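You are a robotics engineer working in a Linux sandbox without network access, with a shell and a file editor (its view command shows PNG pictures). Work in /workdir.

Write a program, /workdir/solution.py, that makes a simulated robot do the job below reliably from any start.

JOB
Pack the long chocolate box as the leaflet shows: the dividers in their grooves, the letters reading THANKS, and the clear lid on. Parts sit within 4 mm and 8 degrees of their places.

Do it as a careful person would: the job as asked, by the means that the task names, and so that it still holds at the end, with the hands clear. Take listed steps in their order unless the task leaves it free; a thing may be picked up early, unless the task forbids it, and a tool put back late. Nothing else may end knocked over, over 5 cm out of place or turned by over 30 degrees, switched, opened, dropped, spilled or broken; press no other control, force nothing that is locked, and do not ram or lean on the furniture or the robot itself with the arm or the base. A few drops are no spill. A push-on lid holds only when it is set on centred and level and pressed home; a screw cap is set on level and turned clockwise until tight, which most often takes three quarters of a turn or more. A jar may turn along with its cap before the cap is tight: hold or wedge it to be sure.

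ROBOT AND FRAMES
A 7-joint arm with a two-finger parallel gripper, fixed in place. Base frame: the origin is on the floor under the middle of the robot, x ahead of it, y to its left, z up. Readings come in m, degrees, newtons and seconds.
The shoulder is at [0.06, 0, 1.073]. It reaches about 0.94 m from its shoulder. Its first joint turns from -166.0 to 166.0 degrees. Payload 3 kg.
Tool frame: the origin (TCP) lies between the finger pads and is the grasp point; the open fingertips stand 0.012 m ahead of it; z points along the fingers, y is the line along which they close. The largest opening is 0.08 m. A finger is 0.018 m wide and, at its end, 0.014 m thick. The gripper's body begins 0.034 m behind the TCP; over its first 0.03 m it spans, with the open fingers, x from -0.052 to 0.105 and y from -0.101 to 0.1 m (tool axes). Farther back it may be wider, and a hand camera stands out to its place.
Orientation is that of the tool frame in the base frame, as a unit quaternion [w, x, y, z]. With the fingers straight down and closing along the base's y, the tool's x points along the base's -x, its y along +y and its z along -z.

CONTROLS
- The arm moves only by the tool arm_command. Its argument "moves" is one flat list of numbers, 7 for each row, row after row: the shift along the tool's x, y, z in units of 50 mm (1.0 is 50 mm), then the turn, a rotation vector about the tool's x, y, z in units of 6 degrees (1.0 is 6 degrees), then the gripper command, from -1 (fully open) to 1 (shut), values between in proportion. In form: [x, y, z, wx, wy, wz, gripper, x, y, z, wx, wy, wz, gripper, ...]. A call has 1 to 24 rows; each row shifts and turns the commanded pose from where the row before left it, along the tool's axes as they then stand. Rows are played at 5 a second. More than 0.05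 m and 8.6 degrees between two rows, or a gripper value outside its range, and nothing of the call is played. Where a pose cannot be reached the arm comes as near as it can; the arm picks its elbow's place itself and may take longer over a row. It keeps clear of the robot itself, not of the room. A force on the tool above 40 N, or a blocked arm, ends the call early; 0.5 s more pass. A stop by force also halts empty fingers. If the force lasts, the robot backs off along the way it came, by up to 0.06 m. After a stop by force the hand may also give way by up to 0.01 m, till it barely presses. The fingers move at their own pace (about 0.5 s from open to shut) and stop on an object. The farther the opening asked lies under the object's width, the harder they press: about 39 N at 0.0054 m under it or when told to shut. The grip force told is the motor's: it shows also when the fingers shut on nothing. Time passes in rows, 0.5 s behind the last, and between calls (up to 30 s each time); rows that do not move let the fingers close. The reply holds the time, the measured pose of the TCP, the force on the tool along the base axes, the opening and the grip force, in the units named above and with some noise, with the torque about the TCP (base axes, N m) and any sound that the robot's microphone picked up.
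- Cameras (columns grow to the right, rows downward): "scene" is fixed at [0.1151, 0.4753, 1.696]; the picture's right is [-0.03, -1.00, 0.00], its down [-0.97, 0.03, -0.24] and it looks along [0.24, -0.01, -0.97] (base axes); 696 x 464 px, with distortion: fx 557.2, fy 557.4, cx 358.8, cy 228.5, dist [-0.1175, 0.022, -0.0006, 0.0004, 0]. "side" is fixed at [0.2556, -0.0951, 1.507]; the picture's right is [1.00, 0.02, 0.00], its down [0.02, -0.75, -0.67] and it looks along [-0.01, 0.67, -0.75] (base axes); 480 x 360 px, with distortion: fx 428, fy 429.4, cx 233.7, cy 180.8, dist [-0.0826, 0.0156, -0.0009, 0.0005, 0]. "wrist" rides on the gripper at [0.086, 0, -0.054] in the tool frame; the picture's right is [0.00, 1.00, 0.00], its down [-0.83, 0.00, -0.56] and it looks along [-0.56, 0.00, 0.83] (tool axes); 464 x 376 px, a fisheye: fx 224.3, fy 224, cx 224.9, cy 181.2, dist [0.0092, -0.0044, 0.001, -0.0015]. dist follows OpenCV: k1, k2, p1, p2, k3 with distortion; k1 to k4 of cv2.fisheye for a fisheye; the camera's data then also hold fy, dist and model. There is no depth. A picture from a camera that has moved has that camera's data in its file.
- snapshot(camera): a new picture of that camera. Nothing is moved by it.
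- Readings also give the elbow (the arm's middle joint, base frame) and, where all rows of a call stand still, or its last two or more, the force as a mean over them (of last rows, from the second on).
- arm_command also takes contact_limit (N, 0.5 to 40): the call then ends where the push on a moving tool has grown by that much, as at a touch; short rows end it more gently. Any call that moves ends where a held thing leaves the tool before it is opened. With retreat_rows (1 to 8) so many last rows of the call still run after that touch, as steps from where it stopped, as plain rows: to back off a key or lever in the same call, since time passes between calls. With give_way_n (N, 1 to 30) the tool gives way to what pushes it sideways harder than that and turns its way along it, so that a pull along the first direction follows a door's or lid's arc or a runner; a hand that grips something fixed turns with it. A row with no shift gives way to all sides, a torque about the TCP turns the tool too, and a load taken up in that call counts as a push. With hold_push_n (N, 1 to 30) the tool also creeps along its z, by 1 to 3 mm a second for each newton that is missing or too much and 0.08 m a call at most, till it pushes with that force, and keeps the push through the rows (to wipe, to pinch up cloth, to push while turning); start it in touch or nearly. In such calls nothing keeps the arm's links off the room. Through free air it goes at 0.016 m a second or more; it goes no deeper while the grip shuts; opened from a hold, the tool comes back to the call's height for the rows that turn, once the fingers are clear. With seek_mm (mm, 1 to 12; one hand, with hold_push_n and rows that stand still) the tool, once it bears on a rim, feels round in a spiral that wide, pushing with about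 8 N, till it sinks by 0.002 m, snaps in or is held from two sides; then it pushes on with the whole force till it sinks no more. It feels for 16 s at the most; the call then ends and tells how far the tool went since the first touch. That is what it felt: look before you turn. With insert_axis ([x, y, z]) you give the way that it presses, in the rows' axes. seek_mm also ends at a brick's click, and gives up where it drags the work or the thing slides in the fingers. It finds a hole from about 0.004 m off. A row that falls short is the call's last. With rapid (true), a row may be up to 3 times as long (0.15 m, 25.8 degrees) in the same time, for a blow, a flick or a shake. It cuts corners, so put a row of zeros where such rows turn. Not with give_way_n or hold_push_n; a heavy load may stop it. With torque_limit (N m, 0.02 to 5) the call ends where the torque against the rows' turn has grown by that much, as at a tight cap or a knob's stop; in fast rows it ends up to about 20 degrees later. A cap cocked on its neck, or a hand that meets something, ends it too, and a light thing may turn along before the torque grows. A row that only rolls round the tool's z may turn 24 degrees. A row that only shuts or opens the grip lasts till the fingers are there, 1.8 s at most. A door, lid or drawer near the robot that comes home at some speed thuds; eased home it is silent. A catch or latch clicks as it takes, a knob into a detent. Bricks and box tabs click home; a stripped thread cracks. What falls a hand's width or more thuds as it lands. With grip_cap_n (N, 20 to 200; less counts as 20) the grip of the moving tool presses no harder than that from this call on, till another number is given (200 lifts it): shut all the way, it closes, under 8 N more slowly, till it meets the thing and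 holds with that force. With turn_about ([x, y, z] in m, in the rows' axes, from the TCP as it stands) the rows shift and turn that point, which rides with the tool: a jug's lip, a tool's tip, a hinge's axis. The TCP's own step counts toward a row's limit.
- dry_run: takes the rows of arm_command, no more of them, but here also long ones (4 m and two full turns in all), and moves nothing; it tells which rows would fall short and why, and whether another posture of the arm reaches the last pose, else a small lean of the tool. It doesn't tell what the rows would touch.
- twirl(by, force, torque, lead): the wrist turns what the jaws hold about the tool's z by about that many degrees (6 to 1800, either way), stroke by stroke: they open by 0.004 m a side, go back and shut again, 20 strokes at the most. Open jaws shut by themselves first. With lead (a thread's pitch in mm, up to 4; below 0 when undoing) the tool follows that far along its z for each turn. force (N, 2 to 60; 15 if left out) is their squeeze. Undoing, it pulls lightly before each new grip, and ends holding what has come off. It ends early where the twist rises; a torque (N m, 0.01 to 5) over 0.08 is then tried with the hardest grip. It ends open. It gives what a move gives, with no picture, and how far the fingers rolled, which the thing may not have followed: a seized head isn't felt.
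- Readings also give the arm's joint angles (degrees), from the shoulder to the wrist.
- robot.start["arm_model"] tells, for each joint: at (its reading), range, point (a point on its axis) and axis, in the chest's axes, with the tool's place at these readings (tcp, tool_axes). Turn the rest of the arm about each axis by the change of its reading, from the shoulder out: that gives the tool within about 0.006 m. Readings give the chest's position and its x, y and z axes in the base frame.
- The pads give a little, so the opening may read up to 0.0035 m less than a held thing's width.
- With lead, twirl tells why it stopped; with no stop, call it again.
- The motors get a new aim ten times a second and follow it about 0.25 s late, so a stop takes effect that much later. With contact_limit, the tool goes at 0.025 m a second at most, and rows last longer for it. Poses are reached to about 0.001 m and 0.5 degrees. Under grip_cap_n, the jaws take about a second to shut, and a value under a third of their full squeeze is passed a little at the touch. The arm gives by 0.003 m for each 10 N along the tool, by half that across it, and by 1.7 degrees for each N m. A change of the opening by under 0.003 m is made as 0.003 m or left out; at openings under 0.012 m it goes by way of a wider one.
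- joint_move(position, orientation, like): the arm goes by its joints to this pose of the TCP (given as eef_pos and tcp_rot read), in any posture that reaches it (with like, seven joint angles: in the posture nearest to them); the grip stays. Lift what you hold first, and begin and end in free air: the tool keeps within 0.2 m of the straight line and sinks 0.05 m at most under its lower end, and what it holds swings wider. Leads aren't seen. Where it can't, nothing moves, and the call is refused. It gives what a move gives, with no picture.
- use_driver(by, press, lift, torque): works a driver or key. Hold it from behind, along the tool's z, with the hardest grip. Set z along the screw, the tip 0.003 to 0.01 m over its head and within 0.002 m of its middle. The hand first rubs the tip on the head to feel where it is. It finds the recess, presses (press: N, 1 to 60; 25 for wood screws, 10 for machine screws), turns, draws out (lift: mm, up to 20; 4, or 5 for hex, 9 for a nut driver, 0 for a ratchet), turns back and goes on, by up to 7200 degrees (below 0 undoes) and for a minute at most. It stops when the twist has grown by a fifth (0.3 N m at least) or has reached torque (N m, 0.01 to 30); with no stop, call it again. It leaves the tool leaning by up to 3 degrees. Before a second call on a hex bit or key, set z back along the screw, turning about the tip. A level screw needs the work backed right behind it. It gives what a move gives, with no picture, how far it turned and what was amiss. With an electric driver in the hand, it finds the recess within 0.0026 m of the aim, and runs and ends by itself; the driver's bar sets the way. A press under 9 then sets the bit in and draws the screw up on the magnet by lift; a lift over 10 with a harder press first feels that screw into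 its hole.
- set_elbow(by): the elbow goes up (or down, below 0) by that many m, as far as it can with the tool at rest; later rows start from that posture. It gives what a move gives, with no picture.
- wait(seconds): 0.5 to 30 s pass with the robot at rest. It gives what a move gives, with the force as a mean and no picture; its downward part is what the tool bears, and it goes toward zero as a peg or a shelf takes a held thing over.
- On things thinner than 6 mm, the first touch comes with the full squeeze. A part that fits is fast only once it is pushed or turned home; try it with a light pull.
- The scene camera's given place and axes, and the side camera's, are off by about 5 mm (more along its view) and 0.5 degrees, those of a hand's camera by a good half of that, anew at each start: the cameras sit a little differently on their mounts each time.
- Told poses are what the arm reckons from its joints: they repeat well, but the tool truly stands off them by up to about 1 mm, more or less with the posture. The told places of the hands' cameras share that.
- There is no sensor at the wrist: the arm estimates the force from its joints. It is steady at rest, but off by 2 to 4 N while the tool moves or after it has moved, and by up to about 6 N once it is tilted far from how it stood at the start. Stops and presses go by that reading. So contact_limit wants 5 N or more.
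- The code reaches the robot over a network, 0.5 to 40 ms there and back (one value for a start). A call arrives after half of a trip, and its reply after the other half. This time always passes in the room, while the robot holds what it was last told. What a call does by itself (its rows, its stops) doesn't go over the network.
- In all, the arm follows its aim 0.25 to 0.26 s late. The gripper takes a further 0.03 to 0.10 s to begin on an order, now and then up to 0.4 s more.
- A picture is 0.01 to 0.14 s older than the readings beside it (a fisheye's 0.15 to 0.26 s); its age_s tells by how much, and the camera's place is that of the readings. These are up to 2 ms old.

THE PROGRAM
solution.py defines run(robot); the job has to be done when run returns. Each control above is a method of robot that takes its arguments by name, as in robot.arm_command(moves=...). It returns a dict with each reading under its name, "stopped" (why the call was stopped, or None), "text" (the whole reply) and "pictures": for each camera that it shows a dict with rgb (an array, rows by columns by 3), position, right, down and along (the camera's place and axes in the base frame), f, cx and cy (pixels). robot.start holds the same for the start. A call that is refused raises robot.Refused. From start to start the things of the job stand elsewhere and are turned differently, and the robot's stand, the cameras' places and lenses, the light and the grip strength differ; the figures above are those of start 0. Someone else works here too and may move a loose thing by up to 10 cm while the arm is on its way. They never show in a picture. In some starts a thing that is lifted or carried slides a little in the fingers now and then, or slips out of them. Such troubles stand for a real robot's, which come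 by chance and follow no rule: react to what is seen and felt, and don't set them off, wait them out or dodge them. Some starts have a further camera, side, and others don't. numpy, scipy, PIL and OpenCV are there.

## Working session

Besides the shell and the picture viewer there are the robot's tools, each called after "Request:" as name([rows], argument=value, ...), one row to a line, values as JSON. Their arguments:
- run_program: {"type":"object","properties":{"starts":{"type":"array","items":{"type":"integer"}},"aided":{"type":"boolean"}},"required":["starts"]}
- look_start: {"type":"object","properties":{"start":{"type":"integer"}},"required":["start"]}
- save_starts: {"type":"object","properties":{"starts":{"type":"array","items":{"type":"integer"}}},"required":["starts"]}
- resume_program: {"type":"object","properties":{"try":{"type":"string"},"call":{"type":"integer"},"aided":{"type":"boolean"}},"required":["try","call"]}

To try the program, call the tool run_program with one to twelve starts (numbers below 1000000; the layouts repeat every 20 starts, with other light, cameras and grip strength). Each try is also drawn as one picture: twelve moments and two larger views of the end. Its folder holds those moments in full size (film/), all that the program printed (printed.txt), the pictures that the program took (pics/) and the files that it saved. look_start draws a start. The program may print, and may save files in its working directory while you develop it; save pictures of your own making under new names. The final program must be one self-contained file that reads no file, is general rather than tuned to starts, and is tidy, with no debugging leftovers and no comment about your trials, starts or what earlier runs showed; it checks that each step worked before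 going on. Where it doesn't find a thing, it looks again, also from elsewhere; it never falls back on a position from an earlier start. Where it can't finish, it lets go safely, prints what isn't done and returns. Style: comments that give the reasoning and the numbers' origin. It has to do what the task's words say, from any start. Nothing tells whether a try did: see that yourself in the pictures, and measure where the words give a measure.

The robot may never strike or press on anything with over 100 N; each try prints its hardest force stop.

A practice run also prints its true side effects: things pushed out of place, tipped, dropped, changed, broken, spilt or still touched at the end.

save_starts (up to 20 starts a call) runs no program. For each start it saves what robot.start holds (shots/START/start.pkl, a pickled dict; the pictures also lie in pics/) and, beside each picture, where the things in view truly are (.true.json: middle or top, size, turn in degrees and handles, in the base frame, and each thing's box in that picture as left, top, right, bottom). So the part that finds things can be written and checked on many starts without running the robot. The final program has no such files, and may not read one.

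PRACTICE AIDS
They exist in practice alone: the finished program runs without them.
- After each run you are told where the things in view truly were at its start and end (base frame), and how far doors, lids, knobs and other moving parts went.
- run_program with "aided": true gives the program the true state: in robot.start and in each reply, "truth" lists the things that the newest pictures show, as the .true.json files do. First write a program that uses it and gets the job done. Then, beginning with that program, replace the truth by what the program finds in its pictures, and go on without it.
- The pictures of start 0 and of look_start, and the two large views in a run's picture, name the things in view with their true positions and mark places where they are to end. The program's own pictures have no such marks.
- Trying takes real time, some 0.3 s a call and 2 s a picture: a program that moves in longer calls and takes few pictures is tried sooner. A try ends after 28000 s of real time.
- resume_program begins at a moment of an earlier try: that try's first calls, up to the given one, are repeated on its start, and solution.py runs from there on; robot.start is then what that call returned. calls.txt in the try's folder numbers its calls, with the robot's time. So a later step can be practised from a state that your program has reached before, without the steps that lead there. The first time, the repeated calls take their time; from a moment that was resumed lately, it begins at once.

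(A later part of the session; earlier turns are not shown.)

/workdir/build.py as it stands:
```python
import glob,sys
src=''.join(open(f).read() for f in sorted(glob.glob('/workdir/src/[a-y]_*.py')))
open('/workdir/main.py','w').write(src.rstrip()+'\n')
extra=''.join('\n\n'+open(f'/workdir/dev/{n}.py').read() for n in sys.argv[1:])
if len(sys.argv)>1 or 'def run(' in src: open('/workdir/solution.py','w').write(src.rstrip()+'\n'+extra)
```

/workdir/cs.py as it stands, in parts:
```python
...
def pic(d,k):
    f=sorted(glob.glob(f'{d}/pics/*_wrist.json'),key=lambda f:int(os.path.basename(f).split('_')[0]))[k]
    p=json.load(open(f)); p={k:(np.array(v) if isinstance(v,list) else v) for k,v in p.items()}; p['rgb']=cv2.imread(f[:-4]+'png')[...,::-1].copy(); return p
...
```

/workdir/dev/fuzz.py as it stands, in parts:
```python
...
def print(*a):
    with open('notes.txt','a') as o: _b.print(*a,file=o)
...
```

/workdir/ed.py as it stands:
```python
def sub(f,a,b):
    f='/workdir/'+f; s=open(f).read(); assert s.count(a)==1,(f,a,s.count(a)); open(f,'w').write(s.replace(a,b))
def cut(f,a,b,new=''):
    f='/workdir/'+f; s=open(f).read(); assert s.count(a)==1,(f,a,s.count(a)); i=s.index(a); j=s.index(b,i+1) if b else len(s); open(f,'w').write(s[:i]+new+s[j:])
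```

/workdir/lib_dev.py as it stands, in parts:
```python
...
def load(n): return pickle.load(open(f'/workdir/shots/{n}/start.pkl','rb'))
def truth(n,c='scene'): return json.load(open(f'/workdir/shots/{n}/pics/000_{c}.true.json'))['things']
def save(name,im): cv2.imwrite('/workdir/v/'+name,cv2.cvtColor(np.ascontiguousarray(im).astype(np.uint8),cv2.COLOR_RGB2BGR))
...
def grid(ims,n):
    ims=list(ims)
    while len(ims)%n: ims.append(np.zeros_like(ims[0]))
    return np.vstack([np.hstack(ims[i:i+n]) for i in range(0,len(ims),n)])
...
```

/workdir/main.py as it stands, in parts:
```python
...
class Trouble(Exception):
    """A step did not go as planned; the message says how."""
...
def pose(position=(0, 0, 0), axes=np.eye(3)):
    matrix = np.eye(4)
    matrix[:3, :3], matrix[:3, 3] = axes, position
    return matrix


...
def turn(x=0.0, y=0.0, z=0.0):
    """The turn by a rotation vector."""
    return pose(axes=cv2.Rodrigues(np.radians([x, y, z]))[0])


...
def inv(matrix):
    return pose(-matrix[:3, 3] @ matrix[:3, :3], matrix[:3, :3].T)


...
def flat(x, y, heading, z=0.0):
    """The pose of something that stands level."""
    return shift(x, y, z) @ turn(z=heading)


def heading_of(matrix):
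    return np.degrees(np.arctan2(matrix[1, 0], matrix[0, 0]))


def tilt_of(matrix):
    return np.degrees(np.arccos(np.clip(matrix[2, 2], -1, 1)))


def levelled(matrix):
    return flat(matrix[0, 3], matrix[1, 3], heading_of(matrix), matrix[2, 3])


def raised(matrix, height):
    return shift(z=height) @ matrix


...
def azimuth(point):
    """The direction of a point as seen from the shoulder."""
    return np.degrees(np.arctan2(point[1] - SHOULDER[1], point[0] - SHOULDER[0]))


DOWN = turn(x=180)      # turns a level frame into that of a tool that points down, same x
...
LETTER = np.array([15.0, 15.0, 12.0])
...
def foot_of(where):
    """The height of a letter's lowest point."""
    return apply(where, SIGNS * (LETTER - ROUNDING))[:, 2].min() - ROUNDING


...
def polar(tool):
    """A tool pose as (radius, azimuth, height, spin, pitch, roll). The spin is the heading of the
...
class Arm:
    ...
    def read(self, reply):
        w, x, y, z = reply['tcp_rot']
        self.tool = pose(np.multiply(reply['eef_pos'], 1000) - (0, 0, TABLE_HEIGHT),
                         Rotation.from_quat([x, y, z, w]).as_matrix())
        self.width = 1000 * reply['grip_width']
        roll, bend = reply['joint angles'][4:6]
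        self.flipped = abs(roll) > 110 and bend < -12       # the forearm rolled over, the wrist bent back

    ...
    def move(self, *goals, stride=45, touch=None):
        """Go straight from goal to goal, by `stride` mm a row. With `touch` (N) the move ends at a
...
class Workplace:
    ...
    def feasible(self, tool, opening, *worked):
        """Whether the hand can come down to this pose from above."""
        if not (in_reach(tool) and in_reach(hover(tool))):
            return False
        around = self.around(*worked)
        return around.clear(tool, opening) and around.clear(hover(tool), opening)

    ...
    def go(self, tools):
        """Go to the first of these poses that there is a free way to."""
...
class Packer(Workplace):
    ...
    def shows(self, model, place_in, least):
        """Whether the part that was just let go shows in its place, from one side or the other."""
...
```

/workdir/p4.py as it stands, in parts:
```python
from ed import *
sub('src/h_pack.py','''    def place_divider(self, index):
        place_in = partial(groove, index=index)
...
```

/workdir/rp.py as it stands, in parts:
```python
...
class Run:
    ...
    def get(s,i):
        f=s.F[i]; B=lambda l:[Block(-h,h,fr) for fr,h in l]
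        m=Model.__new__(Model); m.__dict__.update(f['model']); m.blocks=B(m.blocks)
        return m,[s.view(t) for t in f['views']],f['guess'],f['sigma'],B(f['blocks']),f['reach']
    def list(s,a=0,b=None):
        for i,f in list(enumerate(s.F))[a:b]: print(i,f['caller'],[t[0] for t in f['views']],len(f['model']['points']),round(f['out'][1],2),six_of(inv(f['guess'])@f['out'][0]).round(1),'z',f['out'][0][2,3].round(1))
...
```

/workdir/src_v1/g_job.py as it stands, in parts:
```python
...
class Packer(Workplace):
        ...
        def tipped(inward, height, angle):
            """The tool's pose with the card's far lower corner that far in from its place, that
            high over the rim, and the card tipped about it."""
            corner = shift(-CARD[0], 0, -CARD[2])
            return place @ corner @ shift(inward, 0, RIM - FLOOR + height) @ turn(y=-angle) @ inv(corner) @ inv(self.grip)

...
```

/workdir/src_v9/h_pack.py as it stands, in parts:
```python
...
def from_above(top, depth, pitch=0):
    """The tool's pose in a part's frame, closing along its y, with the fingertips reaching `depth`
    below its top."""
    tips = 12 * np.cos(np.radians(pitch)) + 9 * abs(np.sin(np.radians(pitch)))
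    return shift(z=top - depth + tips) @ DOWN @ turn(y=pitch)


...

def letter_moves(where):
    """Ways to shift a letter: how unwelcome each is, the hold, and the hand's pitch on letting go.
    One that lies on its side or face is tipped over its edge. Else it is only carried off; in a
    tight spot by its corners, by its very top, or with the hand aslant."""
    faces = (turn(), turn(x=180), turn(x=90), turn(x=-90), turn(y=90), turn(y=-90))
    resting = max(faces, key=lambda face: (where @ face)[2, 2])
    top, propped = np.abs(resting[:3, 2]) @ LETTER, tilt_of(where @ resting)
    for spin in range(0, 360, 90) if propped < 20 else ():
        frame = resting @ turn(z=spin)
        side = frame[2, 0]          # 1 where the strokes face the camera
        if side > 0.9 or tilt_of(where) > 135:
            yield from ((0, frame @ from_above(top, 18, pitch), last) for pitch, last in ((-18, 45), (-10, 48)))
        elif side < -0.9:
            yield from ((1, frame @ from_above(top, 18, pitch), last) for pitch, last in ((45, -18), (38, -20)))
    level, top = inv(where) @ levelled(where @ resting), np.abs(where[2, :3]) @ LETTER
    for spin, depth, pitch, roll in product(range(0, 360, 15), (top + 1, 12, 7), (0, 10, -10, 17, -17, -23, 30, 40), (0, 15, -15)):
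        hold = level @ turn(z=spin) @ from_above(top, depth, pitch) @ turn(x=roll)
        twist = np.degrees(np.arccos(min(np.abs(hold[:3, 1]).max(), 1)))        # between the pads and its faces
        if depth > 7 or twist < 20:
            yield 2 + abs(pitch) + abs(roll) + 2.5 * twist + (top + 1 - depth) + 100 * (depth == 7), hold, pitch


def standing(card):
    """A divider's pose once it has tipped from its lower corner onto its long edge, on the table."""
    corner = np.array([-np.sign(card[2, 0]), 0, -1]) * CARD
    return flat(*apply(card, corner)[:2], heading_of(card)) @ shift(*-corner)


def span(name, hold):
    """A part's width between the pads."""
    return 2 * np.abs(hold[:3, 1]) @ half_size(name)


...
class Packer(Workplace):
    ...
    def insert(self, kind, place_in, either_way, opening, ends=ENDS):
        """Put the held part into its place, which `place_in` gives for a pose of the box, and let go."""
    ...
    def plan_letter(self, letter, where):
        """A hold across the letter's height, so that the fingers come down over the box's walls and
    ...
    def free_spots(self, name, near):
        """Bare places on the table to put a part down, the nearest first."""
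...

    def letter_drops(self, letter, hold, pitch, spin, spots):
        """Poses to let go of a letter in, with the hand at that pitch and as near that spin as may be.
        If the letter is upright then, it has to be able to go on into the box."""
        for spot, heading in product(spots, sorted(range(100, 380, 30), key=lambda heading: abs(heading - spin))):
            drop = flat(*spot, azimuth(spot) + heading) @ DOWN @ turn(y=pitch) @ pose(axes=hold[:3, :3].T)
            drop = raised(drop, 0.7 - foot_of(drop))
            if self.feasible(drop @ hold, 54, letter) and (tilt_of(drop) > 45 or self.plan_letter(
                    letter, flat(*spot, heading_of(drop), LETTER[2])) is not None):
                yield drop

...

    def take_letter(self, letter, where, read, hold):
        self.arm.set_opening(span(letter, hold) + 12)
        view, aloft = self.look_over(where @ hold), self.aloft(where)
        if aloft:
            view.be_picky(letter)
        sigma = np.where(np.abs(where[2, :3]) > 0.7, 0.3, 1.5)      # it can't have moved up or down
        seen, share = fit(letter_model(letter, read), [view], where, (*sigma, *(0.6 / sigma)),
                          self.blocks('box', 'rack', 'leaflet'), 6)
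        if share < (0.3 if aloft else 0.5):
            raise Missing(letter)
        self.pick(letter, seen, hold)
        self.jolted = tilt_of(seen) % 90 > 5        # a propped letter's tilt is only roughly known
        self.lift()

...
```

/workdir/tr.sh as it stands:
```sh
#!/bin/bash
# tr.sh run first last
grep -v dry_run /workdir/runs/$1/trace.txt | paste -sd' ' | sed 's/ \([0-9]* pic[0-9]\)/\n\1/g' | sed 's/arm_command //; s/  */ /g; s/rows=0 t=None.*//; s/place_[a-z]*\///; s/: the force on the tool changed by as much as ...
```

View /workdir/v/a.png

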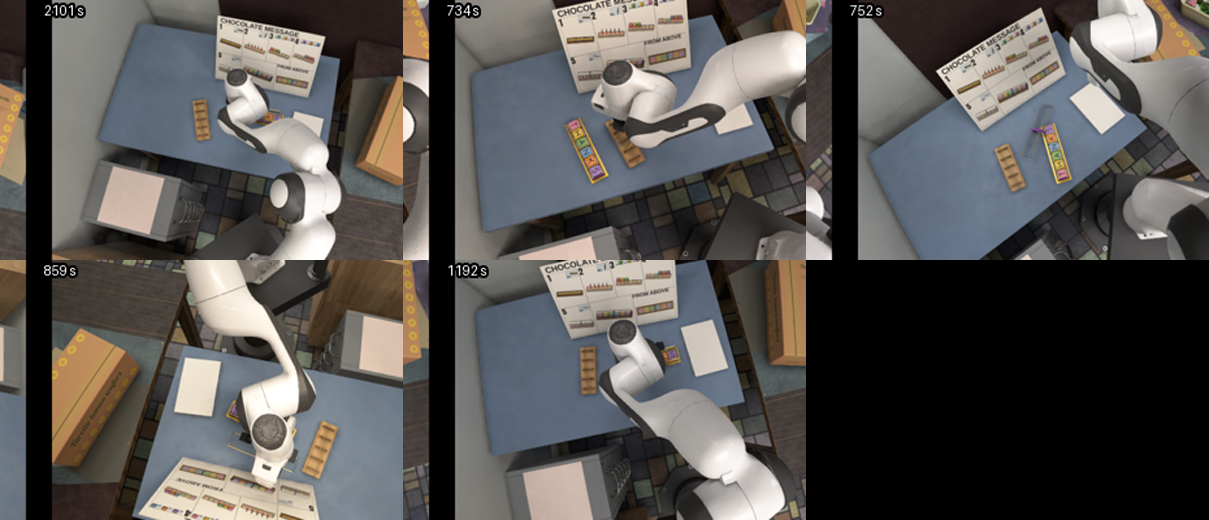

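```bash
cd /workdir && cat > lids.py <<'EOF'
from cs import *
import re
def lidcase(d):
    call=int(re.findall(r'DROP lid .* call (\d+)',open(d+'/notes.txt').read())[-1])
    k=next(int(l.split()[1][3:]) for l in open(d+'/trace.txt') if l.startswith(f'{call} '))
    TR=pickle.load(open(d+'/truth.pkl','rb'))
    T=[t for j in range(k+1,k+4) for t in TR.get(j) or [] if 'lid' in t['name']]
    return k+1,T[0] if T else None
if __name__=='__main__':
    ims=[]
    for n in (1,2,5,7,8,14):
        d=f'keep/037_start{n}'; k,t=lidcase(d); print(n,k,t)
        ims+=[pic(d,k+j)['rgb'][20:300,60:390] for j in (0,2)]
    save('a.png',grid(ims,4))
EOF
python lids.py | cut -c1-330
```

```text
1 388 {'name': 'clear chocolate box lid', 'centre': [0.373, 0.564, 0.752], 'size': [0.222, 0.05, 0.032], 'yaw': 134.0, 'tilt': 7, 'foot_top_z': [0.723, 0.781]}
2 106 {'name': 'clear chocolate box lid', 'centre': [0.227, 0.617, 0.747], 'size': [0.222, 0.05, 0.032], 'yaw': 8.0, 'tilt': 7, 'foot_top_z': [0.72, 0.775]}
5 111 {'name': 'clear chocolate box lid', 'centre': [0.472, -0.249, 0.748], 'size': [0.222, 0.05, 0.032], 'yaw': -101.0, 'tilt': 36, 'foot_top_z': [0.72, 0.775]}
7 117 None
8 192 {'name': 'clear chocolate box lid', 'centre': [0.739, 0.122, 0.747], 'size': [0.222, 0.05, 0.032], 'yaw': -88.0, 'tilt': 4, 'foot_top_z': [0.724, 0.77]}
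14 104 {'name': 'clear chocolate box lid', 'centre': [0.33, 0.649, 0.747], 'size': [0.222, 0.05, 0.032], 'yaw': -56.0, 'tilt': 4, 'foot_top_z': [0.724, 0.77]}
```

View /workdir/v/a.png

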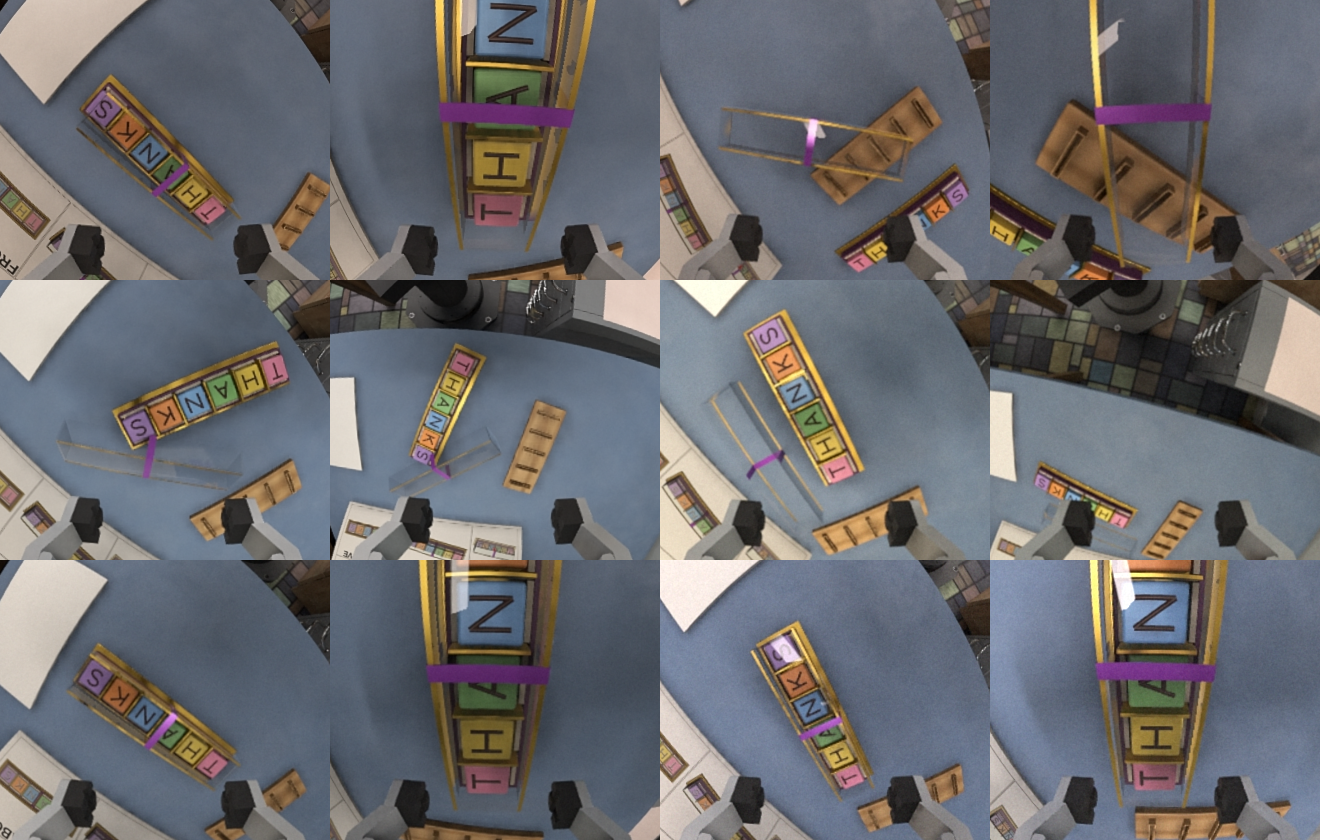

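```bash
cd /workdir && for d in runs/0[0-3]*; do [ -f $d/trace.txt ] && grep "left the tool" $d/trace.txt | awk -v d=$(basename $d) '{n=split($4,a,"/"); s=""; for(i=1;i<=n&&i<=3;i++) s=s"/"a[i]; print d, $1, s, $9, $13}'; done | sed 's/start//; s/place_//' | paste -sd'|' | cut -c1-4500; ls runs/*/trace.txt | wc -l; grep -l "place_lid" runs/*/trace.txt | wc -l
```

```text
016_101 248 /letter/insert/look_over 0.7958] w=0.0|017_102 230 /letter/insert/look_over 0.7954] w=0.0|017_102 325 /letter/fetch_letter/take_letter 0.7949] w=0.0165|017_109 133 /divider/fetch_divider/lift 0.7944] w=0.0|028_119 347 /divider/fetch_fallen_divider/set_down 0.7949] w=0.0|029_119 156 /move 0.7962] w=0.0|030_124 179 /letter/insert/look_over 0.7949] w=0.0|030_124 521 /letter/insert/look_over 0.7958] w=0.0058|031_146 31 /divider/fetch_divider/lift 0.795] w=0.0|031_146 298 /divider/_insert/insert 0.7945] w=0.0|033_206 314 /letter/fetch_letter/take_letter 0.7954] w=0.0043|033_211 448 /lid/fetch_lid/lift 0.795] w=0.0405|034_213 33 /divider/insert/look_over 0.7953] w=0.0|034_213 103 /divider/insert/move 0.7797] w=0.0|034_215 105 /divider/insert/move 0.7639] w=0.0|034_217 238 /letter/fetch_letter/set_down 0.7956] w=0.0143|034_229 149 /letter/fetch_letter/take_letter 0.7954] w=0.0051|034_229 333 /letter/fetch_letter/take_letter 0.7943] w=0.0133|034_229 386 /letter/fetch_letter/take_letter 0.7951] w=0.0164|035_4 33 /divider/insert/look_over 0.7962] w=0.0|036_4 31 /divider/fetch_divider/lift 0.7955] w=0.0|036_6 246 /divider/fetch_fallen_divider/set_down 0.7936] w=0.0186|036_8 235 /divider/insert/look_over 0.7948] w=0.0|037_14 109 /_fat/divider/fetch_fallen_divider 0.7957] w=0.0|037_2 83 /_fat/divider/insert 0.7951] w=0.0|037_2 322 /letter/insert/look_over 0.7949] w=0.0|037_8 194 /_fat/divider/fetch_divider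 0.7951] w=0.0|037_8 569 /letter/fetch_letter/take_letter 0.7954] w=0.0183|037_8 778 /letter/insert/look_over 0.795] w=0.0088
101
52
```

```bash
cd /workdir && cat src/e_letters.py; ./tr.sh 037_start1 286 345 | cut -c1-150 | grep -v snapshot | head -24
```

```text
# ------------------------------------------------------------------------ measuring a letter

ROUNDING = 1.5          # of a letter's edges
PIPING = 12.4           # the height of the strokes over its middle
COMPASS = np.array([(np.cos(a), np.sin(a)) for a in np.radians(np.arange(0, 360, 11.25))])


class Silhouette:
    """A letter's outline in one view: how far it reaches in each direction of the COMPASS, on a
    plane through its rough place that faces the camera."""

    def __init__(self, view, letter, near, blocks):
        eye = view.camera[:3, 3]
        self.view, self.depth = view, np.linalg.norm(near - eye)
        ahead = (near - eye) / self.depth
        right = np.cross(view.camera[:3, 1], ahead)
        right /= np.linalg.norm(right)
        self.frame = pose(eye, np.column_stack([right, np.cross(ahead, right), ahead]))
        line = np.arange(-50, 50.1, 0.5)
        plane = np.stack(np.meshgrid(line, line), -1)
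        points = apply(self.frame, np.dstack([plane, np.full(plane.shape[:2], self.depth)]))
        seen = view.sees(points, blocks)
        mask = (sample(letter_colour(view, letter, 14), view.project(points)) > 0.5) & seen
        mask = ndimage.binary_fill_holes(ndimage.binary_opening(mask, np.ones((3, 3))))
        labels, _ = ndimage.label(ndimage.binary_opening(mask, np.ones((7, 7))))
        sizes = np.bincount(labels.ravel(), np.exp(-(plane ** 2).sum(-1) / 30 ** 2).ravel(), 2)
        patch = labels == sizes[1:].argmax() + 1
        patch = ndimage.binary_dilation(patch, iterations=3, mask=mask)
        self.found = 450 < patch.sum() * 0.25 < 2200        # mm^2; a face has 750 to 900
        if self.found:
            reaches = plane[patch] @ COMPASS.T
            self.reach = reaches.max(0) + 0.15
            # Where something covers the letter, the patch's border is not the letter's.
            self.sure = ndimage.binary_erosion(seen, iterations=3)[patch][reaches.argmax(0)]
            self.middle = apply(self.frame, (*2 * self.reach @ COMPASS / len(COMPASS), self.depth))

    def at_height(self, z):
        eye = self.frame[:3, 3]
        return eye + (self.middle - eye) * (z - eye[2]) / (self.middle[2] - eye[2])

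    def misses(self, where):
        corners = apply(inv(self.frame) @ where, SIGNS * (LETTER - ROUNDING))
        reach = ((corners[:, :2] @ COMPASS.T + ROUNDING) * self.depth / corners[:, 2:]).max(0)
        return (reach - self.reach) * self.sure


def foot_of(where):
    """The height of a letter's lowest point."""
    return apply(where, SIGNS * (LETTER - ROUNDING))[:, 2].min() - ROUNDING


def fit_silhouettes(silhouettes, guess):
    """The pose near a guess whose outlines suit best, after the cost of its misses."""
    def misses(x):
        where = shift(*x[:3]) @ guess @ turn(*x[3:])
        # It can't be sunk into the table, and lies more likely flat than aslant.
        rest = [2 * min(foot_of(where), 0), *(0.01 * x[3:5])]
        return np.concatenate([s.misses(where) for s in silhouettes] + [rest])
    best = least_squares(misses, np.zeros(6), loss='cauchy', f_scale=0.6, max_nfev=25)
    return best.cost, shift(*best.x[:3]) @ guess @ turn(*best.x[3:])


def facing(where, view):
    """The cosine between a frame's z axis and the way to the camera."""
    towards = view.camera[:3, 3] - apply(where, (0, 0, LETTER[2]))
    return towards @ where[:3, 2] / np.linalg.norm(towards)


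def legibility(letter, where, view):
    """How well the top face, at this pose, correlates with the letter's strokes."""
    face = np.stack(np.meshgrid(*[np.arange(-12, 12.1, 0.75)] * 2), -1)
    points = apply(where, np.dstack([face, np.full(face.shape[:2], PIPING)]))
    seen = view.sees(points)
    if facing(where, view) < 0.25 or seen.mean() < 0.6:
        return 0.0
    ink = ramp(-stroke_distance(letter, face), -2.2, -0.6)[seen]
    light = sample(view.channel('light'), view.project(points))[seen]
    # A bare face has next to no contrast; the added 4 grey levels keep its noise from correlating.
    return -np.mean((ink - ink.mean()) * (light - light.mean())) / (ink.std() * np.hypot(light.std(), 4))


def read_letter(letter, shapes, views):
    """Of the poses that have the outline of one of the shapes, the one that the strokes show, and
    whether they show at all. If not, they are taken to be on the face that was seen least."""
    options = [shape @ turn(x=flip) @ turn(z=spin) for shape in shapes for flip in (0, 180) for spin in (0, 90, 180, 270)]
    scores = [max(legibility(letter, option, view) for view in views) for option in options]
    if max(scores) > 0.45:
        return options[int(np.argmax(scores))], True
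    return min(options[:8], key=lambda option: max(facing(option, view) for view in views)), False


def stroke_edges(letter):
    edges = []
    for a, b in segments_of(letter):
        across = np.array([a[1] - b[1], b[0] - a[0]]) / np.linalg.norm(b - a)
        for share in np.linspace(0, 1, int(np.linalg.norm(b - a) / 1.5) + 2)[1:-1]:
            for s in (1, -1):
                point = a + share * (b - a) + s * 1.15 * across
                if stroke_distance(letter, point + s * across) > 1.9:
                    edges.append(((*point - 0.01 * (b - a), PIPING), (*point + 0.01 * (b - a), PIPING), 1,
                                  (*s * across, 0), 'light'))
    return edges


def letter_model(letter, strokes=True):
    edges = body_edges(LETTER, 0.3 * ROUNDING, (10, 10, 8), letter) + (stroke_edges(letter) if strokes else [])
    return Model(edges, [Block(2 - LETTER, LETTER - 2)])


def squared(where):
    """Tilts of a few degrees are errors of the fit: a part either rests on a face or is propped up."""
    up = np.abs(where[2, :3]).argmax()
    axis = where[:3, up] * np.sign(where[2, up])
    if axis[2] < np.cos(np.radians(6)):
        return where
    return pose(where[:3, 3], turn(*np.degrees(np.cross(axis, (0, 0, 1))))[:3, :3] @ where[:3, :3])


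def grounded(where, foot):
    """A part that seems a little over or under the ground, or the setting board, rests on it."""
    return next((raised(where, ground - foot) for ground in (0, BOARD) if abs(foot - ground) < 3), where)


def letter_pose(letter, silhouettes, near, blocks):
    """A letter's pose from its outlines, whether its strokes were seen, and how well it all fits."""
    views = [silhouette.view for silhouette in silhouettes]
    rough = min((fit_silhouettes(silhouettes, flat(*near[:2], spin, near[2])) for spin in (0, 22, 45, 67)),
                key=lambda result: result[0])[1]
    # It is nearly a cube, so any of its axes may be the short one.
    shapes = sorted((fit_silhouettes(silhouettes, rough @ axis) for axis in (turn(), turn(x=90), turn(y=90))),
                    key=lambda result: result[0])
    where, read = read_letter(letter, [shape for _, shape in shapes], views)
    where, share = fit(letter_model(letter, read), views, where, (2, 2, 2, 8, 8, 3), blocks, 6)
    where = squared(where)
    return grounded(where, foot_of(where)), read, share
286 pic55 fetch_letter/set_down/lower/go/_fplay/g rows=8 t=381.6 p=[0.4315, 0.4084, 0.796] f=[1.6, 1.5, -1.5] w=0.0409 J5=[3.6, 25.8] miss [-88.4 113.
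287 pic55 recover/_frl/release/set_opening/_fplay/g rows=2 t=382.5 p=[0.4315, 0.4085, 0.796] f=[1.6, 1.5, -1.6] w=0.0409 J5=[3.6, 25.8] 
288 pic55 recover/_frl/release/lift/_fplay/g rows=3 t=383.6 p=[0.431, 0.408, 0.8159] f=[1.0, 0.3, -2.6] w=0.0409 J5=[3.2, 27.9] miss [ 0.7 -0.2 0.1 0.
290 pic55 recover/search/look_from/go/_fplay/g rows=10 t=386.2 p=[0.4267, 0.3887, 0.9139] f=[3.1, 0.3, -2.7] w=0.0409 J5=[-9.3, 57.7] miss [ 0.4 0.1 -
293 pic56 recover/search/look_from/go/_fplay/g rows=10 t=388.8 p=[0.412, 0.4025, 0.9132] f=[2.0, -2.2, -1.8] w=0.0409 J5=[9.3, 57.8] miss [ 0.3 -0.1 0
295 pic57 fetch_letter/set_opening/_fplay/g rows=2 t=390.0 p=[0.412, 0.4025, 0.9132] f=[2.0, -2.4, -1.8] w=0.08 J5=[9.3, 57.8] 
297 pic57 fetch_letter/measure_letter/close_views/look_from/go/_fplay/g rows=5 t=391.6 p=[0.4686, 0.4216, 0.81] f=[0.9, -1.6, 0.2] w=0.08 J5=[4.1, 31.
300 pic58 fetch_letter/measure_letter/close_views/look_from/go/_fplay/g rows=5 t=393.4 p=[0.4278, 0.5234, 0.8104] f=[1.6, -0.6, -1.7] w=0.08 J5=[3.8, 
303 pic59 fetch_letter/measure_letter/close_views/look_from/go/_fplay/g rows=4 t=395.1 p=[0.4068, 0.4011, 0.8091] f=[2.4, 1.9, -0.4] w=0.08 J5=[3.9, 2
306 pic60 fetch_letter/measure_letter/close_views/look_from/go/_fplay/g rows=5 t=397.0 p=[0.37, 0.4947, 0.8099] f=[2.0, 0.6, -1.0] w=0.08 J5=[3.0, 30.
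308 pic61 fetch_letter/take_letter/set_opening/_fplay/g rows=2 t=400.5 p=[0.37, 0.4949, 0.81] f=[1.9, 0.9, -1.0] w=0.0362 J5=[3.0, 30.5] 
310 pic61 fetch_letter/take_letter/lo/go/_fplay/g rows=24 t=405.8 p=[0.3709, 0.4354, 0.7979] f=[0.5, 0.0, -1.2] w=0.0362 J5=[-27.9, 27.6] 
311 pic61 fetch_letter/take_letter/lo/go/_fplay/g rows=7 t=407.8 p=[0.3694, 0.4215, 0.7955] f=[1.3, 0.4, -1.3] w=0.0362 J5=[-36.9, 28.2] miss [-0.2 -0
313 pic62 fetch_letter/take_letter/pick/descend/_fplay/g rows=4 t=409.1 p=[0.4044, 0.4574, 0.7699] f=[2.2, -0.4, -1.5] w=0.0362 J5=[-38.0, 31.4] miss 
314 pic62 fetch_letter/take_letter/pick/descend/_fplay/g rows=6 t=410.8 p=[0.4047, 0.4576, 0.7461] f=[0.8, -1.0, -0.2] w=0.0362 J5=[-40.1, 29.6] miss 
315 pic62 fetch_letter/take_letter/pick/_ftk/take/set_opening/_fplay/g rows=2 t=412.5 p=[0.4048, 0.4576, 0.7462] f=[0.8, -0.9, -0.1] w=0.0241 J5=[-40.
316 pic62 fetch_letter/take_letter/lift/_fplay/g rows=5 t=414.1 p=[0.405, 0.457, 0.7942] f=[0.9, 0.8, -1.7] w=0.0241 J5=[-36.1, 33.4] miss [-0.3 0.6 0
318 pic62 fetch_letter/set_down/lower/go/_fplay/g rows=8 t=416.2 p=[0.3871, 0.2708, 0.7947] f=[1.1, 0.0, -1.3] w=0.0241 J5=[-31.5, 17.0] miss [ 0.1 1.
319 pic62 fetch_letter/set_down/lower/_fplay/g rows=2 t=417.1 p=[0.3857, 0.2722, 0.7604] f=[0.9, 2.2, 0.0] w=0.0241 J5=[-39.9, 13.3] miss [-0.7 -0.8 0
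320 pic62 fetch_letter/set_down/lower/_fplay/g rows=6 t=418.8 p=[0.387, 0.2712, 0.7468] f=[0.7, 0.6, -0.7] w=0.0241 J5=[-43.0, 11.9] miss [ 0.2 0.6 -0
321 pic62 fetch_letter/set_down/_frl/release/set_opening/_fplay/g rows=2 t=419.9 p=[0.387, 0.2712, 0.7468] f=[0.5, 0.6, -0.5] w=0.0542 J5=[-43.0, 11.9
322 pic62 fetch_letter/set_down/_frl/release/lift/_fplay/g rows=5 t=421.4 p=[0.3871, 0.2717, 0.795] f=[1.9, 0.9, -2.4] w=0.0542 J5=[-32.6, 17.2] miss 
323 pic62 fetch_letter/set_opening/_fplay/g rows=2 t=422.6 p=[0.3871, 0.2716, 0.795] f=[1.9, 0.9, -2.4] w=0.08 J5=[-32.6, 17.2] 
325 pic62 fetch_letter/measure_letter/close_views/look_from/go/_fplay/g rows=3 t=423.7 p=[0.3277, 0.3173, 0.8104] f=[1.0, 0.4, -2.1] w=0.08 J5=[-27.3,
```

```bash
cd /workdir && cat > tH.py <<'EOF'
from cs import *
r=Run('037_start1'); TR=pickle.load(open(r.d+'/truth.pkl','rb')); n=0; idx=[]
for i,f in enumerate(r.F):
    k=f['views'][-1][0]
    if f['caller'].endswith('letter_pose') and (50<k<115 or 370<k):
        w=f['out'][0]; t=[t for t in TR[k] if 'yellow' in t['name']]
        print(i,k,len(f['views']),len(f['model']['points']),round(f['out'][1],2),w[:3,3].round(),'z',w[:3,2].round(1),t and (t[0]['tilt'],t[0]['yaw'])); idx.append(i)
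shows(r,idx[2:10],k=2.5,size=(280,250),cols=4)
EOF
python tH.py
```

```text
52 54 2 170 0.91 [440. 617.   9.] z [-0. -0.  1.] (0, -50.0)
54 59 2 112 0.3 [407. 460.  21.] z [ 0.8  0.3 -0.6] (90, 135.0)
55 60 3 112 0.27 [410. 457.  13.] z [-0.5  0.4 -0.8] (90, 135.0)
56 61 4 170 0.65 [405. 457.  15.] z [-0.7  0.7 -0. ] (90, 135.0)
58 64 2 170 0.79 [388. 271.  16.] z [-0.3  0.9 -0. ] (90, -63.0)
60 67 2 112 0.96 [386. 272.  14.] z [-0.4  0.9 -0. ] (90, -169.0)
61 68 3 112 0.99 [386. 272.  15.] z [-0.4  0.9 -0. ] (90, -169.0)
62 69 4 112 0.96 [386. 272.  15.] z [-0.4  0.9 -0. ] (90, -169.0)
63 70 5 112 0.83 [386. 272.  15.] z [-0.4  0.9 -0. ] (90, -169.0)
65 73 2 112 0.94 [387. 272.  14.] z [-0.4  0.9 -0. ] (90, 116.0)
66 74 3 112 0.88 [387. 272.  14.] z [-0.4  0.9 -0. ] (90, 116.0)
67 75 4 112 0.88 [387. 272.  15.] z [-0.4  0.9 -0. ] (90, 116.0)
68 76 5 112 0.83 [387. 271.  15.] z [-0.4  0.9 -0. ] (90, 116.0)
70 79 2 112 0.94 [386. 273.  14.] z [-0.3  0.9 -0. ] (90, -5.0)
71 80 3 112 0.84 [386. 273.  15.] z [-0.3  0.9 -0. ] (90, -5.0)
72 81 4 112 0.88 [386. 273.  15.] z [-0.3  0.9 -0. ] (90, -5.0)
73 82 5 112 0.85 [386. 273.  15.] z [-0.3  0.9 -0. ] (90, -5.0)
75 85 2 112 0.95 [386. 273.  14.] z [-0.4  0.9 -0. ] (90, -151.0)
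76 86 3 112 0.92 [386. 273.  15.] z [-0.4  0.9 -0. ] (90, -151.0)
77 87 4 112 0.92 [386. 273.  15.] z [-0.3  0.9 -0. ] (90, -151.0)
78 88 5 112 0.9 [386. 273.  15.] z [-0.3  0.9 -0. ] (90, -151.0)
80 91 2 112 0.96 [386. 272.  14.] z [-0.4  0.9 -0. ] (90, 13.0)
81 92 3 112 0.93 [386. 272.  15.] z [-0.3  0.9 -0. ] (90, 13.0)
82 93 4 112 0.92 [386. 272.  15.] z [-0.3  0.9 -0. ] (90, 13.0)
83 94 5 112 0.84 [386. 272.  15.] z [-0.3  0.9 -0. ] (90, 13.0)
85 97 2 112 0.87 [386. 272.  14.] z [-0.4  0.9 -0. ] (90, -131.0)
86 98 3 112 0.74 [386. 272.  14.] z [-0.3  0.9 -0. ] (90, -131.0)
87 99 4 112 0.77 [386. 272.  14.] z [-0.3  0.9 -0. ] (90, -131.0)
88 100 5 112 0.77 [386. 272.  15.] z [-0.4  0.9 -0. ] (90, -131.0)
90 103 2 112 1.0 [386. 271.  14.] z [-0.3  0.9 -0. ] (90, -162.0)
91 104 3 112 0.99 [386. 271.  15.] z [-0.3  0.9 -0. ] (90, -162.0)
92 105 4 112 0.97 [386. 271.  15.] z [-0.3  0.9 -0. ] (90, -162.0)
93 106 5 112 0.85 [386. 271.  15.] z [-0.3  0.9 -0. ] (90, -162.0)
95 109 2 112 0.98 [387. 272.  15.] z [-0.4  0.9 -0. ] (90, 9.0)
96 110 3 112 0.96 [387. 272.  15.] z [-0.4  0.9 -0. ] (90, 9.0)
97 111 4 112 0.96 [387. 272.  15.] z [-0.4  0.9 -0. ] (90, 9.0)
98 112 5 112 0.89 [387. 272.  15.] z [-0.4  0.9 -0. ] (90, 9.0)
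322 375 2 112 0.95 [387. 272.  15.] z [-0.3  0.9 -0. ] (90, -153.0)
323 376 3 112 0.95 [387. 272.  15.] z [-0.4  0.9 -0. ] (90, -153.0)
324 377 4 112 0.92 [387. 272.  15.] z [-0.3  0.9 -0. ] (90, -153.0)
325 378 5 112 0.79 [387. 272.  15.] z [-0.4  0.9 -0. ] (90, -153.0)
327 381 2 170 0.61 [386. 267.  10.] z [-0.   0.1  1. ] (0, -77.0)
```

View /workdir/v/a.png

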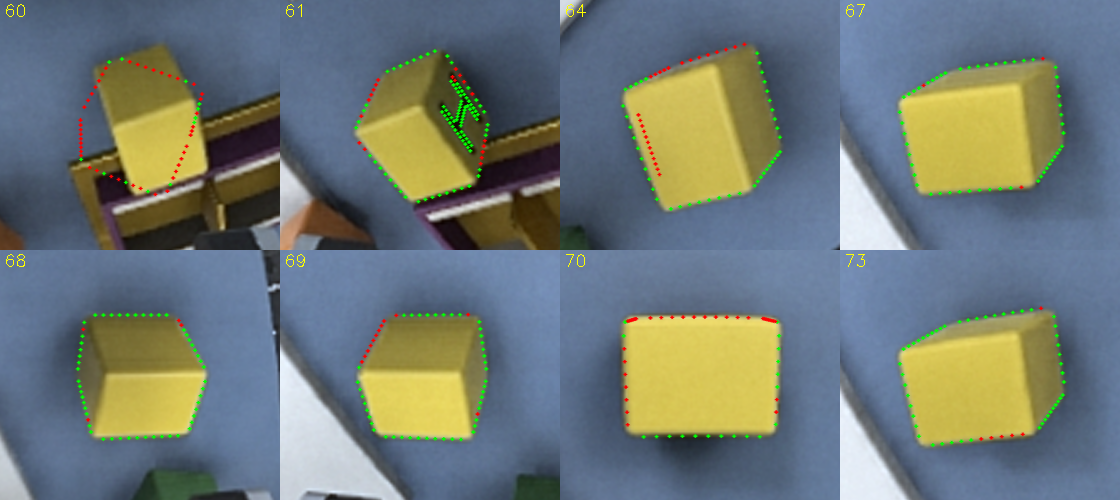

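```bash
cd /workdir && cat > /tmp/e.py <<'EOF'
import sys; sys.path.insert(0,'/workdir')
from ed import *
cut('src/h_pack.py','def letter_moves(where):','def standing(card)','''def resting_face(where):
    """The turn of a part's frame that has its z most nearly up."""
    faces = (turn(), turn(x=180), turn(x=90), turn(x=-90), turn(y=90), turn(y=-90))
    return max(faces, key=lambda face: (where @ face)[2, 2])


def tipping_moves(where):
    """Ways to tip a letter that lies on its side or face over its edge: the hold, and the hand's
    pitch on letting go. Those that begin with the hand nearly upright come first."""
    resting, moves = resting_face(where), []
    top = np.abs(resting[:3, 2]) @ LETTER
    for (first, last), spin in product(((-18, 45), (-10, 48), (45, -18), (38, -20)), range(0, 360, 90)):
        frame = resting @ turn(z=spin)
        side = 1 if tilt_of(where) > 135 else frame[2, 0]       # 1 where the strokes face the camera
        if side * np.sign(last) > 0.9 and tilt_of(where @ resting) < 20:
            moves.append((frame @ from_above(top, 18, first), last))
    return moves


def carrying_moves(where):
    """Like tipping_moves, but the letter is only carried off. The last resorts, for a tight spot,
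    take it by its corners, by its very top, or with the hand aslant."""
    level, top, moves = inv(where) @ levelled(where @ resting_face(where)), np.abs(where[2, :3]) @ LETTER, []
    for spin, depth, pitch, roll in product(range(0, 360, 15), (top + 1, 12, 7),
                                            (0, 10, -10, 17, -17, -23, 30, 40), (0, 15, -15)):
        hold = level @ turn(z=spin) @ from_above(top, depth, pitch) @ turn(x=roll)
        twist = np.degrees(np.arccos(min(np.abs(hold[:3, 1]).max(), 1)))        # between the pads and its faces
        if depth > 7 or twist < 20:
            moves.append((abs(pitch) + abs(roll) + 2.5 * twist - depth + 100 * (depth == 7), (hold, pitch)))
    return [move for _, move in sorted(moves, key=lambda move: move[0])]


''')
cut('src/h_pack.py','    def letter_drops(','    def take_letter','''    def can_take(self, name, where, hold):
        return all(self.feasible(where @ hold, span(name, hold) + more, name) for more in (12, -4))

    def can_go_on(self, letter, drop):
        """Whether a letter that is let go like this can then go into the box or be tipped."""
        face = resting_face(drop)
        rest = flat(*drop[:2, 3], heading_of(drop @ face), np.abs(face[:3, 2]) @ LETTER) @ inv(face)
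        return (self.plan_letter(letter, rest) is not None
                or any(self.can_take(letter, rest, hold) for hold, _ in tipping_moves(rest)))

    def letter_drops(self, letter, hold, pitch, spin, spots):
        """Poses to let go of a letter in, with the hand at that pitch and as near that spin as may be."""
        for spot, heading in product(spots, sorted(range(100, 380, 30), key=lambda heading: abs(heading - spin))):
            drop = flat(*spot, azimuth(spot) + heading) @ DOWN @ turn(y=pitch) @ pose(axes=hold[:3, :3].T)
            drop = raised(drop, 0.7 - foot_of(drop))
            if self.feasible(drop @ hold, 54, letter) and self.can_go_on(letter, drop):
                yield drop

    def plan_shift(self, letter, where):
        """For a letter that can't go straight into the box: a hold, and some poses to let go of it in."""
        spots = self.free_spots(letter, where[:2, 3])
        for hold, pitch in tipping_moves(where) + carrying_moves(where):
            if self.can_take(letter, where, hold):
                drops = list(islice(self.letter_drops(letter, hold, pitch, polar(where @ hold)[3], spots), 20))
                if drops:
                    return hold, drops
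        raise Trouble(f'there is no way to take the {letter}')

''')
EOF
python /tmp/e.py && python build.py && ./tr.sh 037_start5 98 112 | cut -c1-190 | grep -v snapshot; grep -B1 -A3 "DROP divider" keep/037_start5/notes.txt | cut -c1-150; ./tr.sh 037_start5 255 266 | cut -c1-200; grep card keep/037_start8/notes.txt
```

```text
99 pic22 _fat/fetch_fallen_divider/set_opening/_fplay/g rows=2 t=112.6 p=[0.5033, -0.0785, 0.8101] f=[0.7, 0.3, 0.3] w=0.0161 J5=[-20.2, 19.8] 
101 pic22 _fat/fetch_fallen_divider/go/_fplay/g rows=3 t=113.7 p=[0.5608, -0.102, 0.7953] f=[-0.1, 0.7, 0.0] w=0.0161 J5=[-24.0, 24.4] miss [ 0.2 -0.1 -0.3 -0.3 0. -0.1]
102 pic22 _fat/fetch_fallen_divider/pick/descend/_fplay/g rows=3 t=114.8 p=[0.5614, -0.1016, 0.7857] f=[0.5, 1.3, 0.3] w=0.0161 J5=[-25.8, 22.6] miss [-0.5 -0.1 -0. 0.4 -0.1 -0.1]
103 pic22 _fat/fetch_fallen_divider/pick/descend/_fplay/g rows=6 t=116.5 p=[0.5609, -0.1019, 0.7618] f=[-0.1, 0.2, -0.7] w=0.0161 J5=[-27.5, 20.9] miss [ 0.1 -0.1 -0.1 -0.1 0.1 -0.1]
104 pic22 _fat/fetch_fallen_divider/pick/_ftk/take/set_opening/_fplay/g rows=2 t=117.8 p=[0.5609, -0.102, 0.7619] f=[0.2, -0.2, 1.8] w=0.0008 J5=[-27.6, 20.9] 
105 pic22 _fat/fetch_fallen_divider/lift/_fplay/g rows=4 t=119.1 p=[0.5603, -0.1018, 0.7944] f=[0.7, 0.2, 0.6] w=0.0008 J5=[-24.1, 24.0] miss [0.4 0.5 0.6 0. 0. 0. ]
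107 pic22 _fat/regrip_divider/lower/go/_fplay/g rows=3 t=120.3 p=[0.4946, -0.1534, 0.7954] f=[1.7, 1.1, -1.3] w=0.0008 J5=[-21.8, 18.6] miss [-0.6 0.5 -0.4 0. -0. 0. ]
108 pic22 _fat/regrip_divider/lower/_fplay/g rows=2 t=121.2 p=[0.4939, -0.1544, 0.7608] f=[2.4, 1.7, 0.2] w=0.0008 J5=[-26.4, 14.6] miss [ 0.5 -0.1 0.4 -0. 0.1 0. ]
109 pic22 _fat/regrip_divider/lower/_fplay/g rows=6 t=122.6 p=[0.4939, -0.1545, 0.7521] f=[0.9, 0.4, -0.4] w=0.0008 J5=[-27.3, 13.7] stopped in row 5: the force on the tool passed its limit 
111 pic22 _fat/regrip_divider/lower/go/_fplay/g rows=3 t=123.8 p=[0.4945, -0.1539, 0.795] f=[0.9, 0.9, -1.1] w=0.0008 J5=[-21.7, 18.7] miss [-0.3 0.1 0. 0. -0. 0.1]
112 pic22 _fat/regrip_divider/lower/_fplay/g rows=2 t=124.8 p=[0.4941, -0.1544, 0.7614] f=[-0.2, 1.6, -0.5] w=0.0008 J5=[-26.2, 14.7] miss [ 0.3 -0.2 -0.2 -0. 0.1 0.2]
done 1 73
  DROP divider [ 542. -113.   75.] call 83
Trouble: the part slipped out of the fingers.
   card [ -4. 185.  31.] lean 0.0 xup 0.0 pics 19 22 miss ([1.1, 0.8, -6.7], 0) [0.31]
      faces  @98
--
done 3 160
  DROP divider [ 579. -175.   75.] call 170
Trouble: the part slipped out of the fingers.
   card [ 64. 193.  29.] lean 0.0 xup 0.0 pics 34 37 miss ([2.2, 0.7, -6.1], 0) [0.32]
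      faces  @185
256 pic49 fetch_letter/measure_letter/close_views/look_from/go/_fplay/g rows=3 t=281.4 p=[0.2033, -0.2736, 0.8098] f=[0.8, 0.9, 0.2] w=0.0798 J5=[-15.3, 7.7] miss [-0.8 0. 0.2 0. -0.1 -0.2]
257 pic50 snapshot fetch_letter/measure_letter/close_views/look_from/g 
258 pic50 fetch_letter/take_letter/set_opening/_fplay/g rows=2 t=284.1 p=[0.2033, -0.2736, 0.8098] f=[0.5, 0.7, 0.1] w=0.0413 J5=[-15.5, 7.7] 
260 pic50 fetch_letter/take_letter/lo/go/_fplay/g rows=12 t=287.1 p=[0.227, -0.2331, 0.7947] f=[0.7, 0.9, -0.6] w=0.0413 J5=[-38.6, 30.0] miss [-0.7 -0.2 0.1 0.2 0. -0. ]
261 pic51 snapshot fetch_letter/take_letter/lo/g 
262 pic51 fetch_letter/take_letter/pick/descend/_fplay/g rows=4 t=288.4 p=[0.1765, -0.2293, 0.7719] f=[1.9, 1.4, 0.1] w=0.0413 J5=[-57.4, 26.2] miss [ 0.2 -0. -0.4 0.1 0.1 -0.2]
263 pic51 fetch_letter/take_letter/pick/descend/_fplay/g rows=6 t=290.1 p=[0.1766, -0.2294, 0.7473] f=[0.1, 0.3, 0.0] w=0.0413 J5=[-67.6, 26.1] miss [-0.1 -0.1 0.1 0. 0.1 0.4]
264 pic51 fetch_letter/take_letter/pick/_ftk/take/set_opening/_fplay/g rows=2 t=291.6 p=[0.177, -0.2292, 0.7475] f=[0.1, 0.5, -0.3] w=0.0291 J5=[-67.4, 26.2] 
265 pic51 fetch_letter/take_letter/lift/_fplay/g rows=5 t=293.1 p=[0.1772, -0.2294, 0.7955] f=[-1.2, 0.9, -1.7] w=0.0291 J5=[-43.4, 26.5] miss [-0. -0.2 -0.5 0.1 0.1 0. ]
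   card [-233.  -19.   21.] lean -6.0 xup -2.0 pics 15 30 miss ([-0.6, -0.1, 1.7], 0) [0.2, 0.05, 0.24, 0.44]
   card [-219.   64.   30.] lean 0.0 xup 0.0 pics 45 60 miss ([0.1, 2.4, -6.4], 0) [0.17, 0.07, 0.25, 0.2]
   card [-187.   78.   30.] lean 0.0 xup 0.0 pics 71 94 miss ([0.8, 0.9, -6.2], 0) [0.14, 0.04, 0.07, 0.01, 0.18, 0.23]
```

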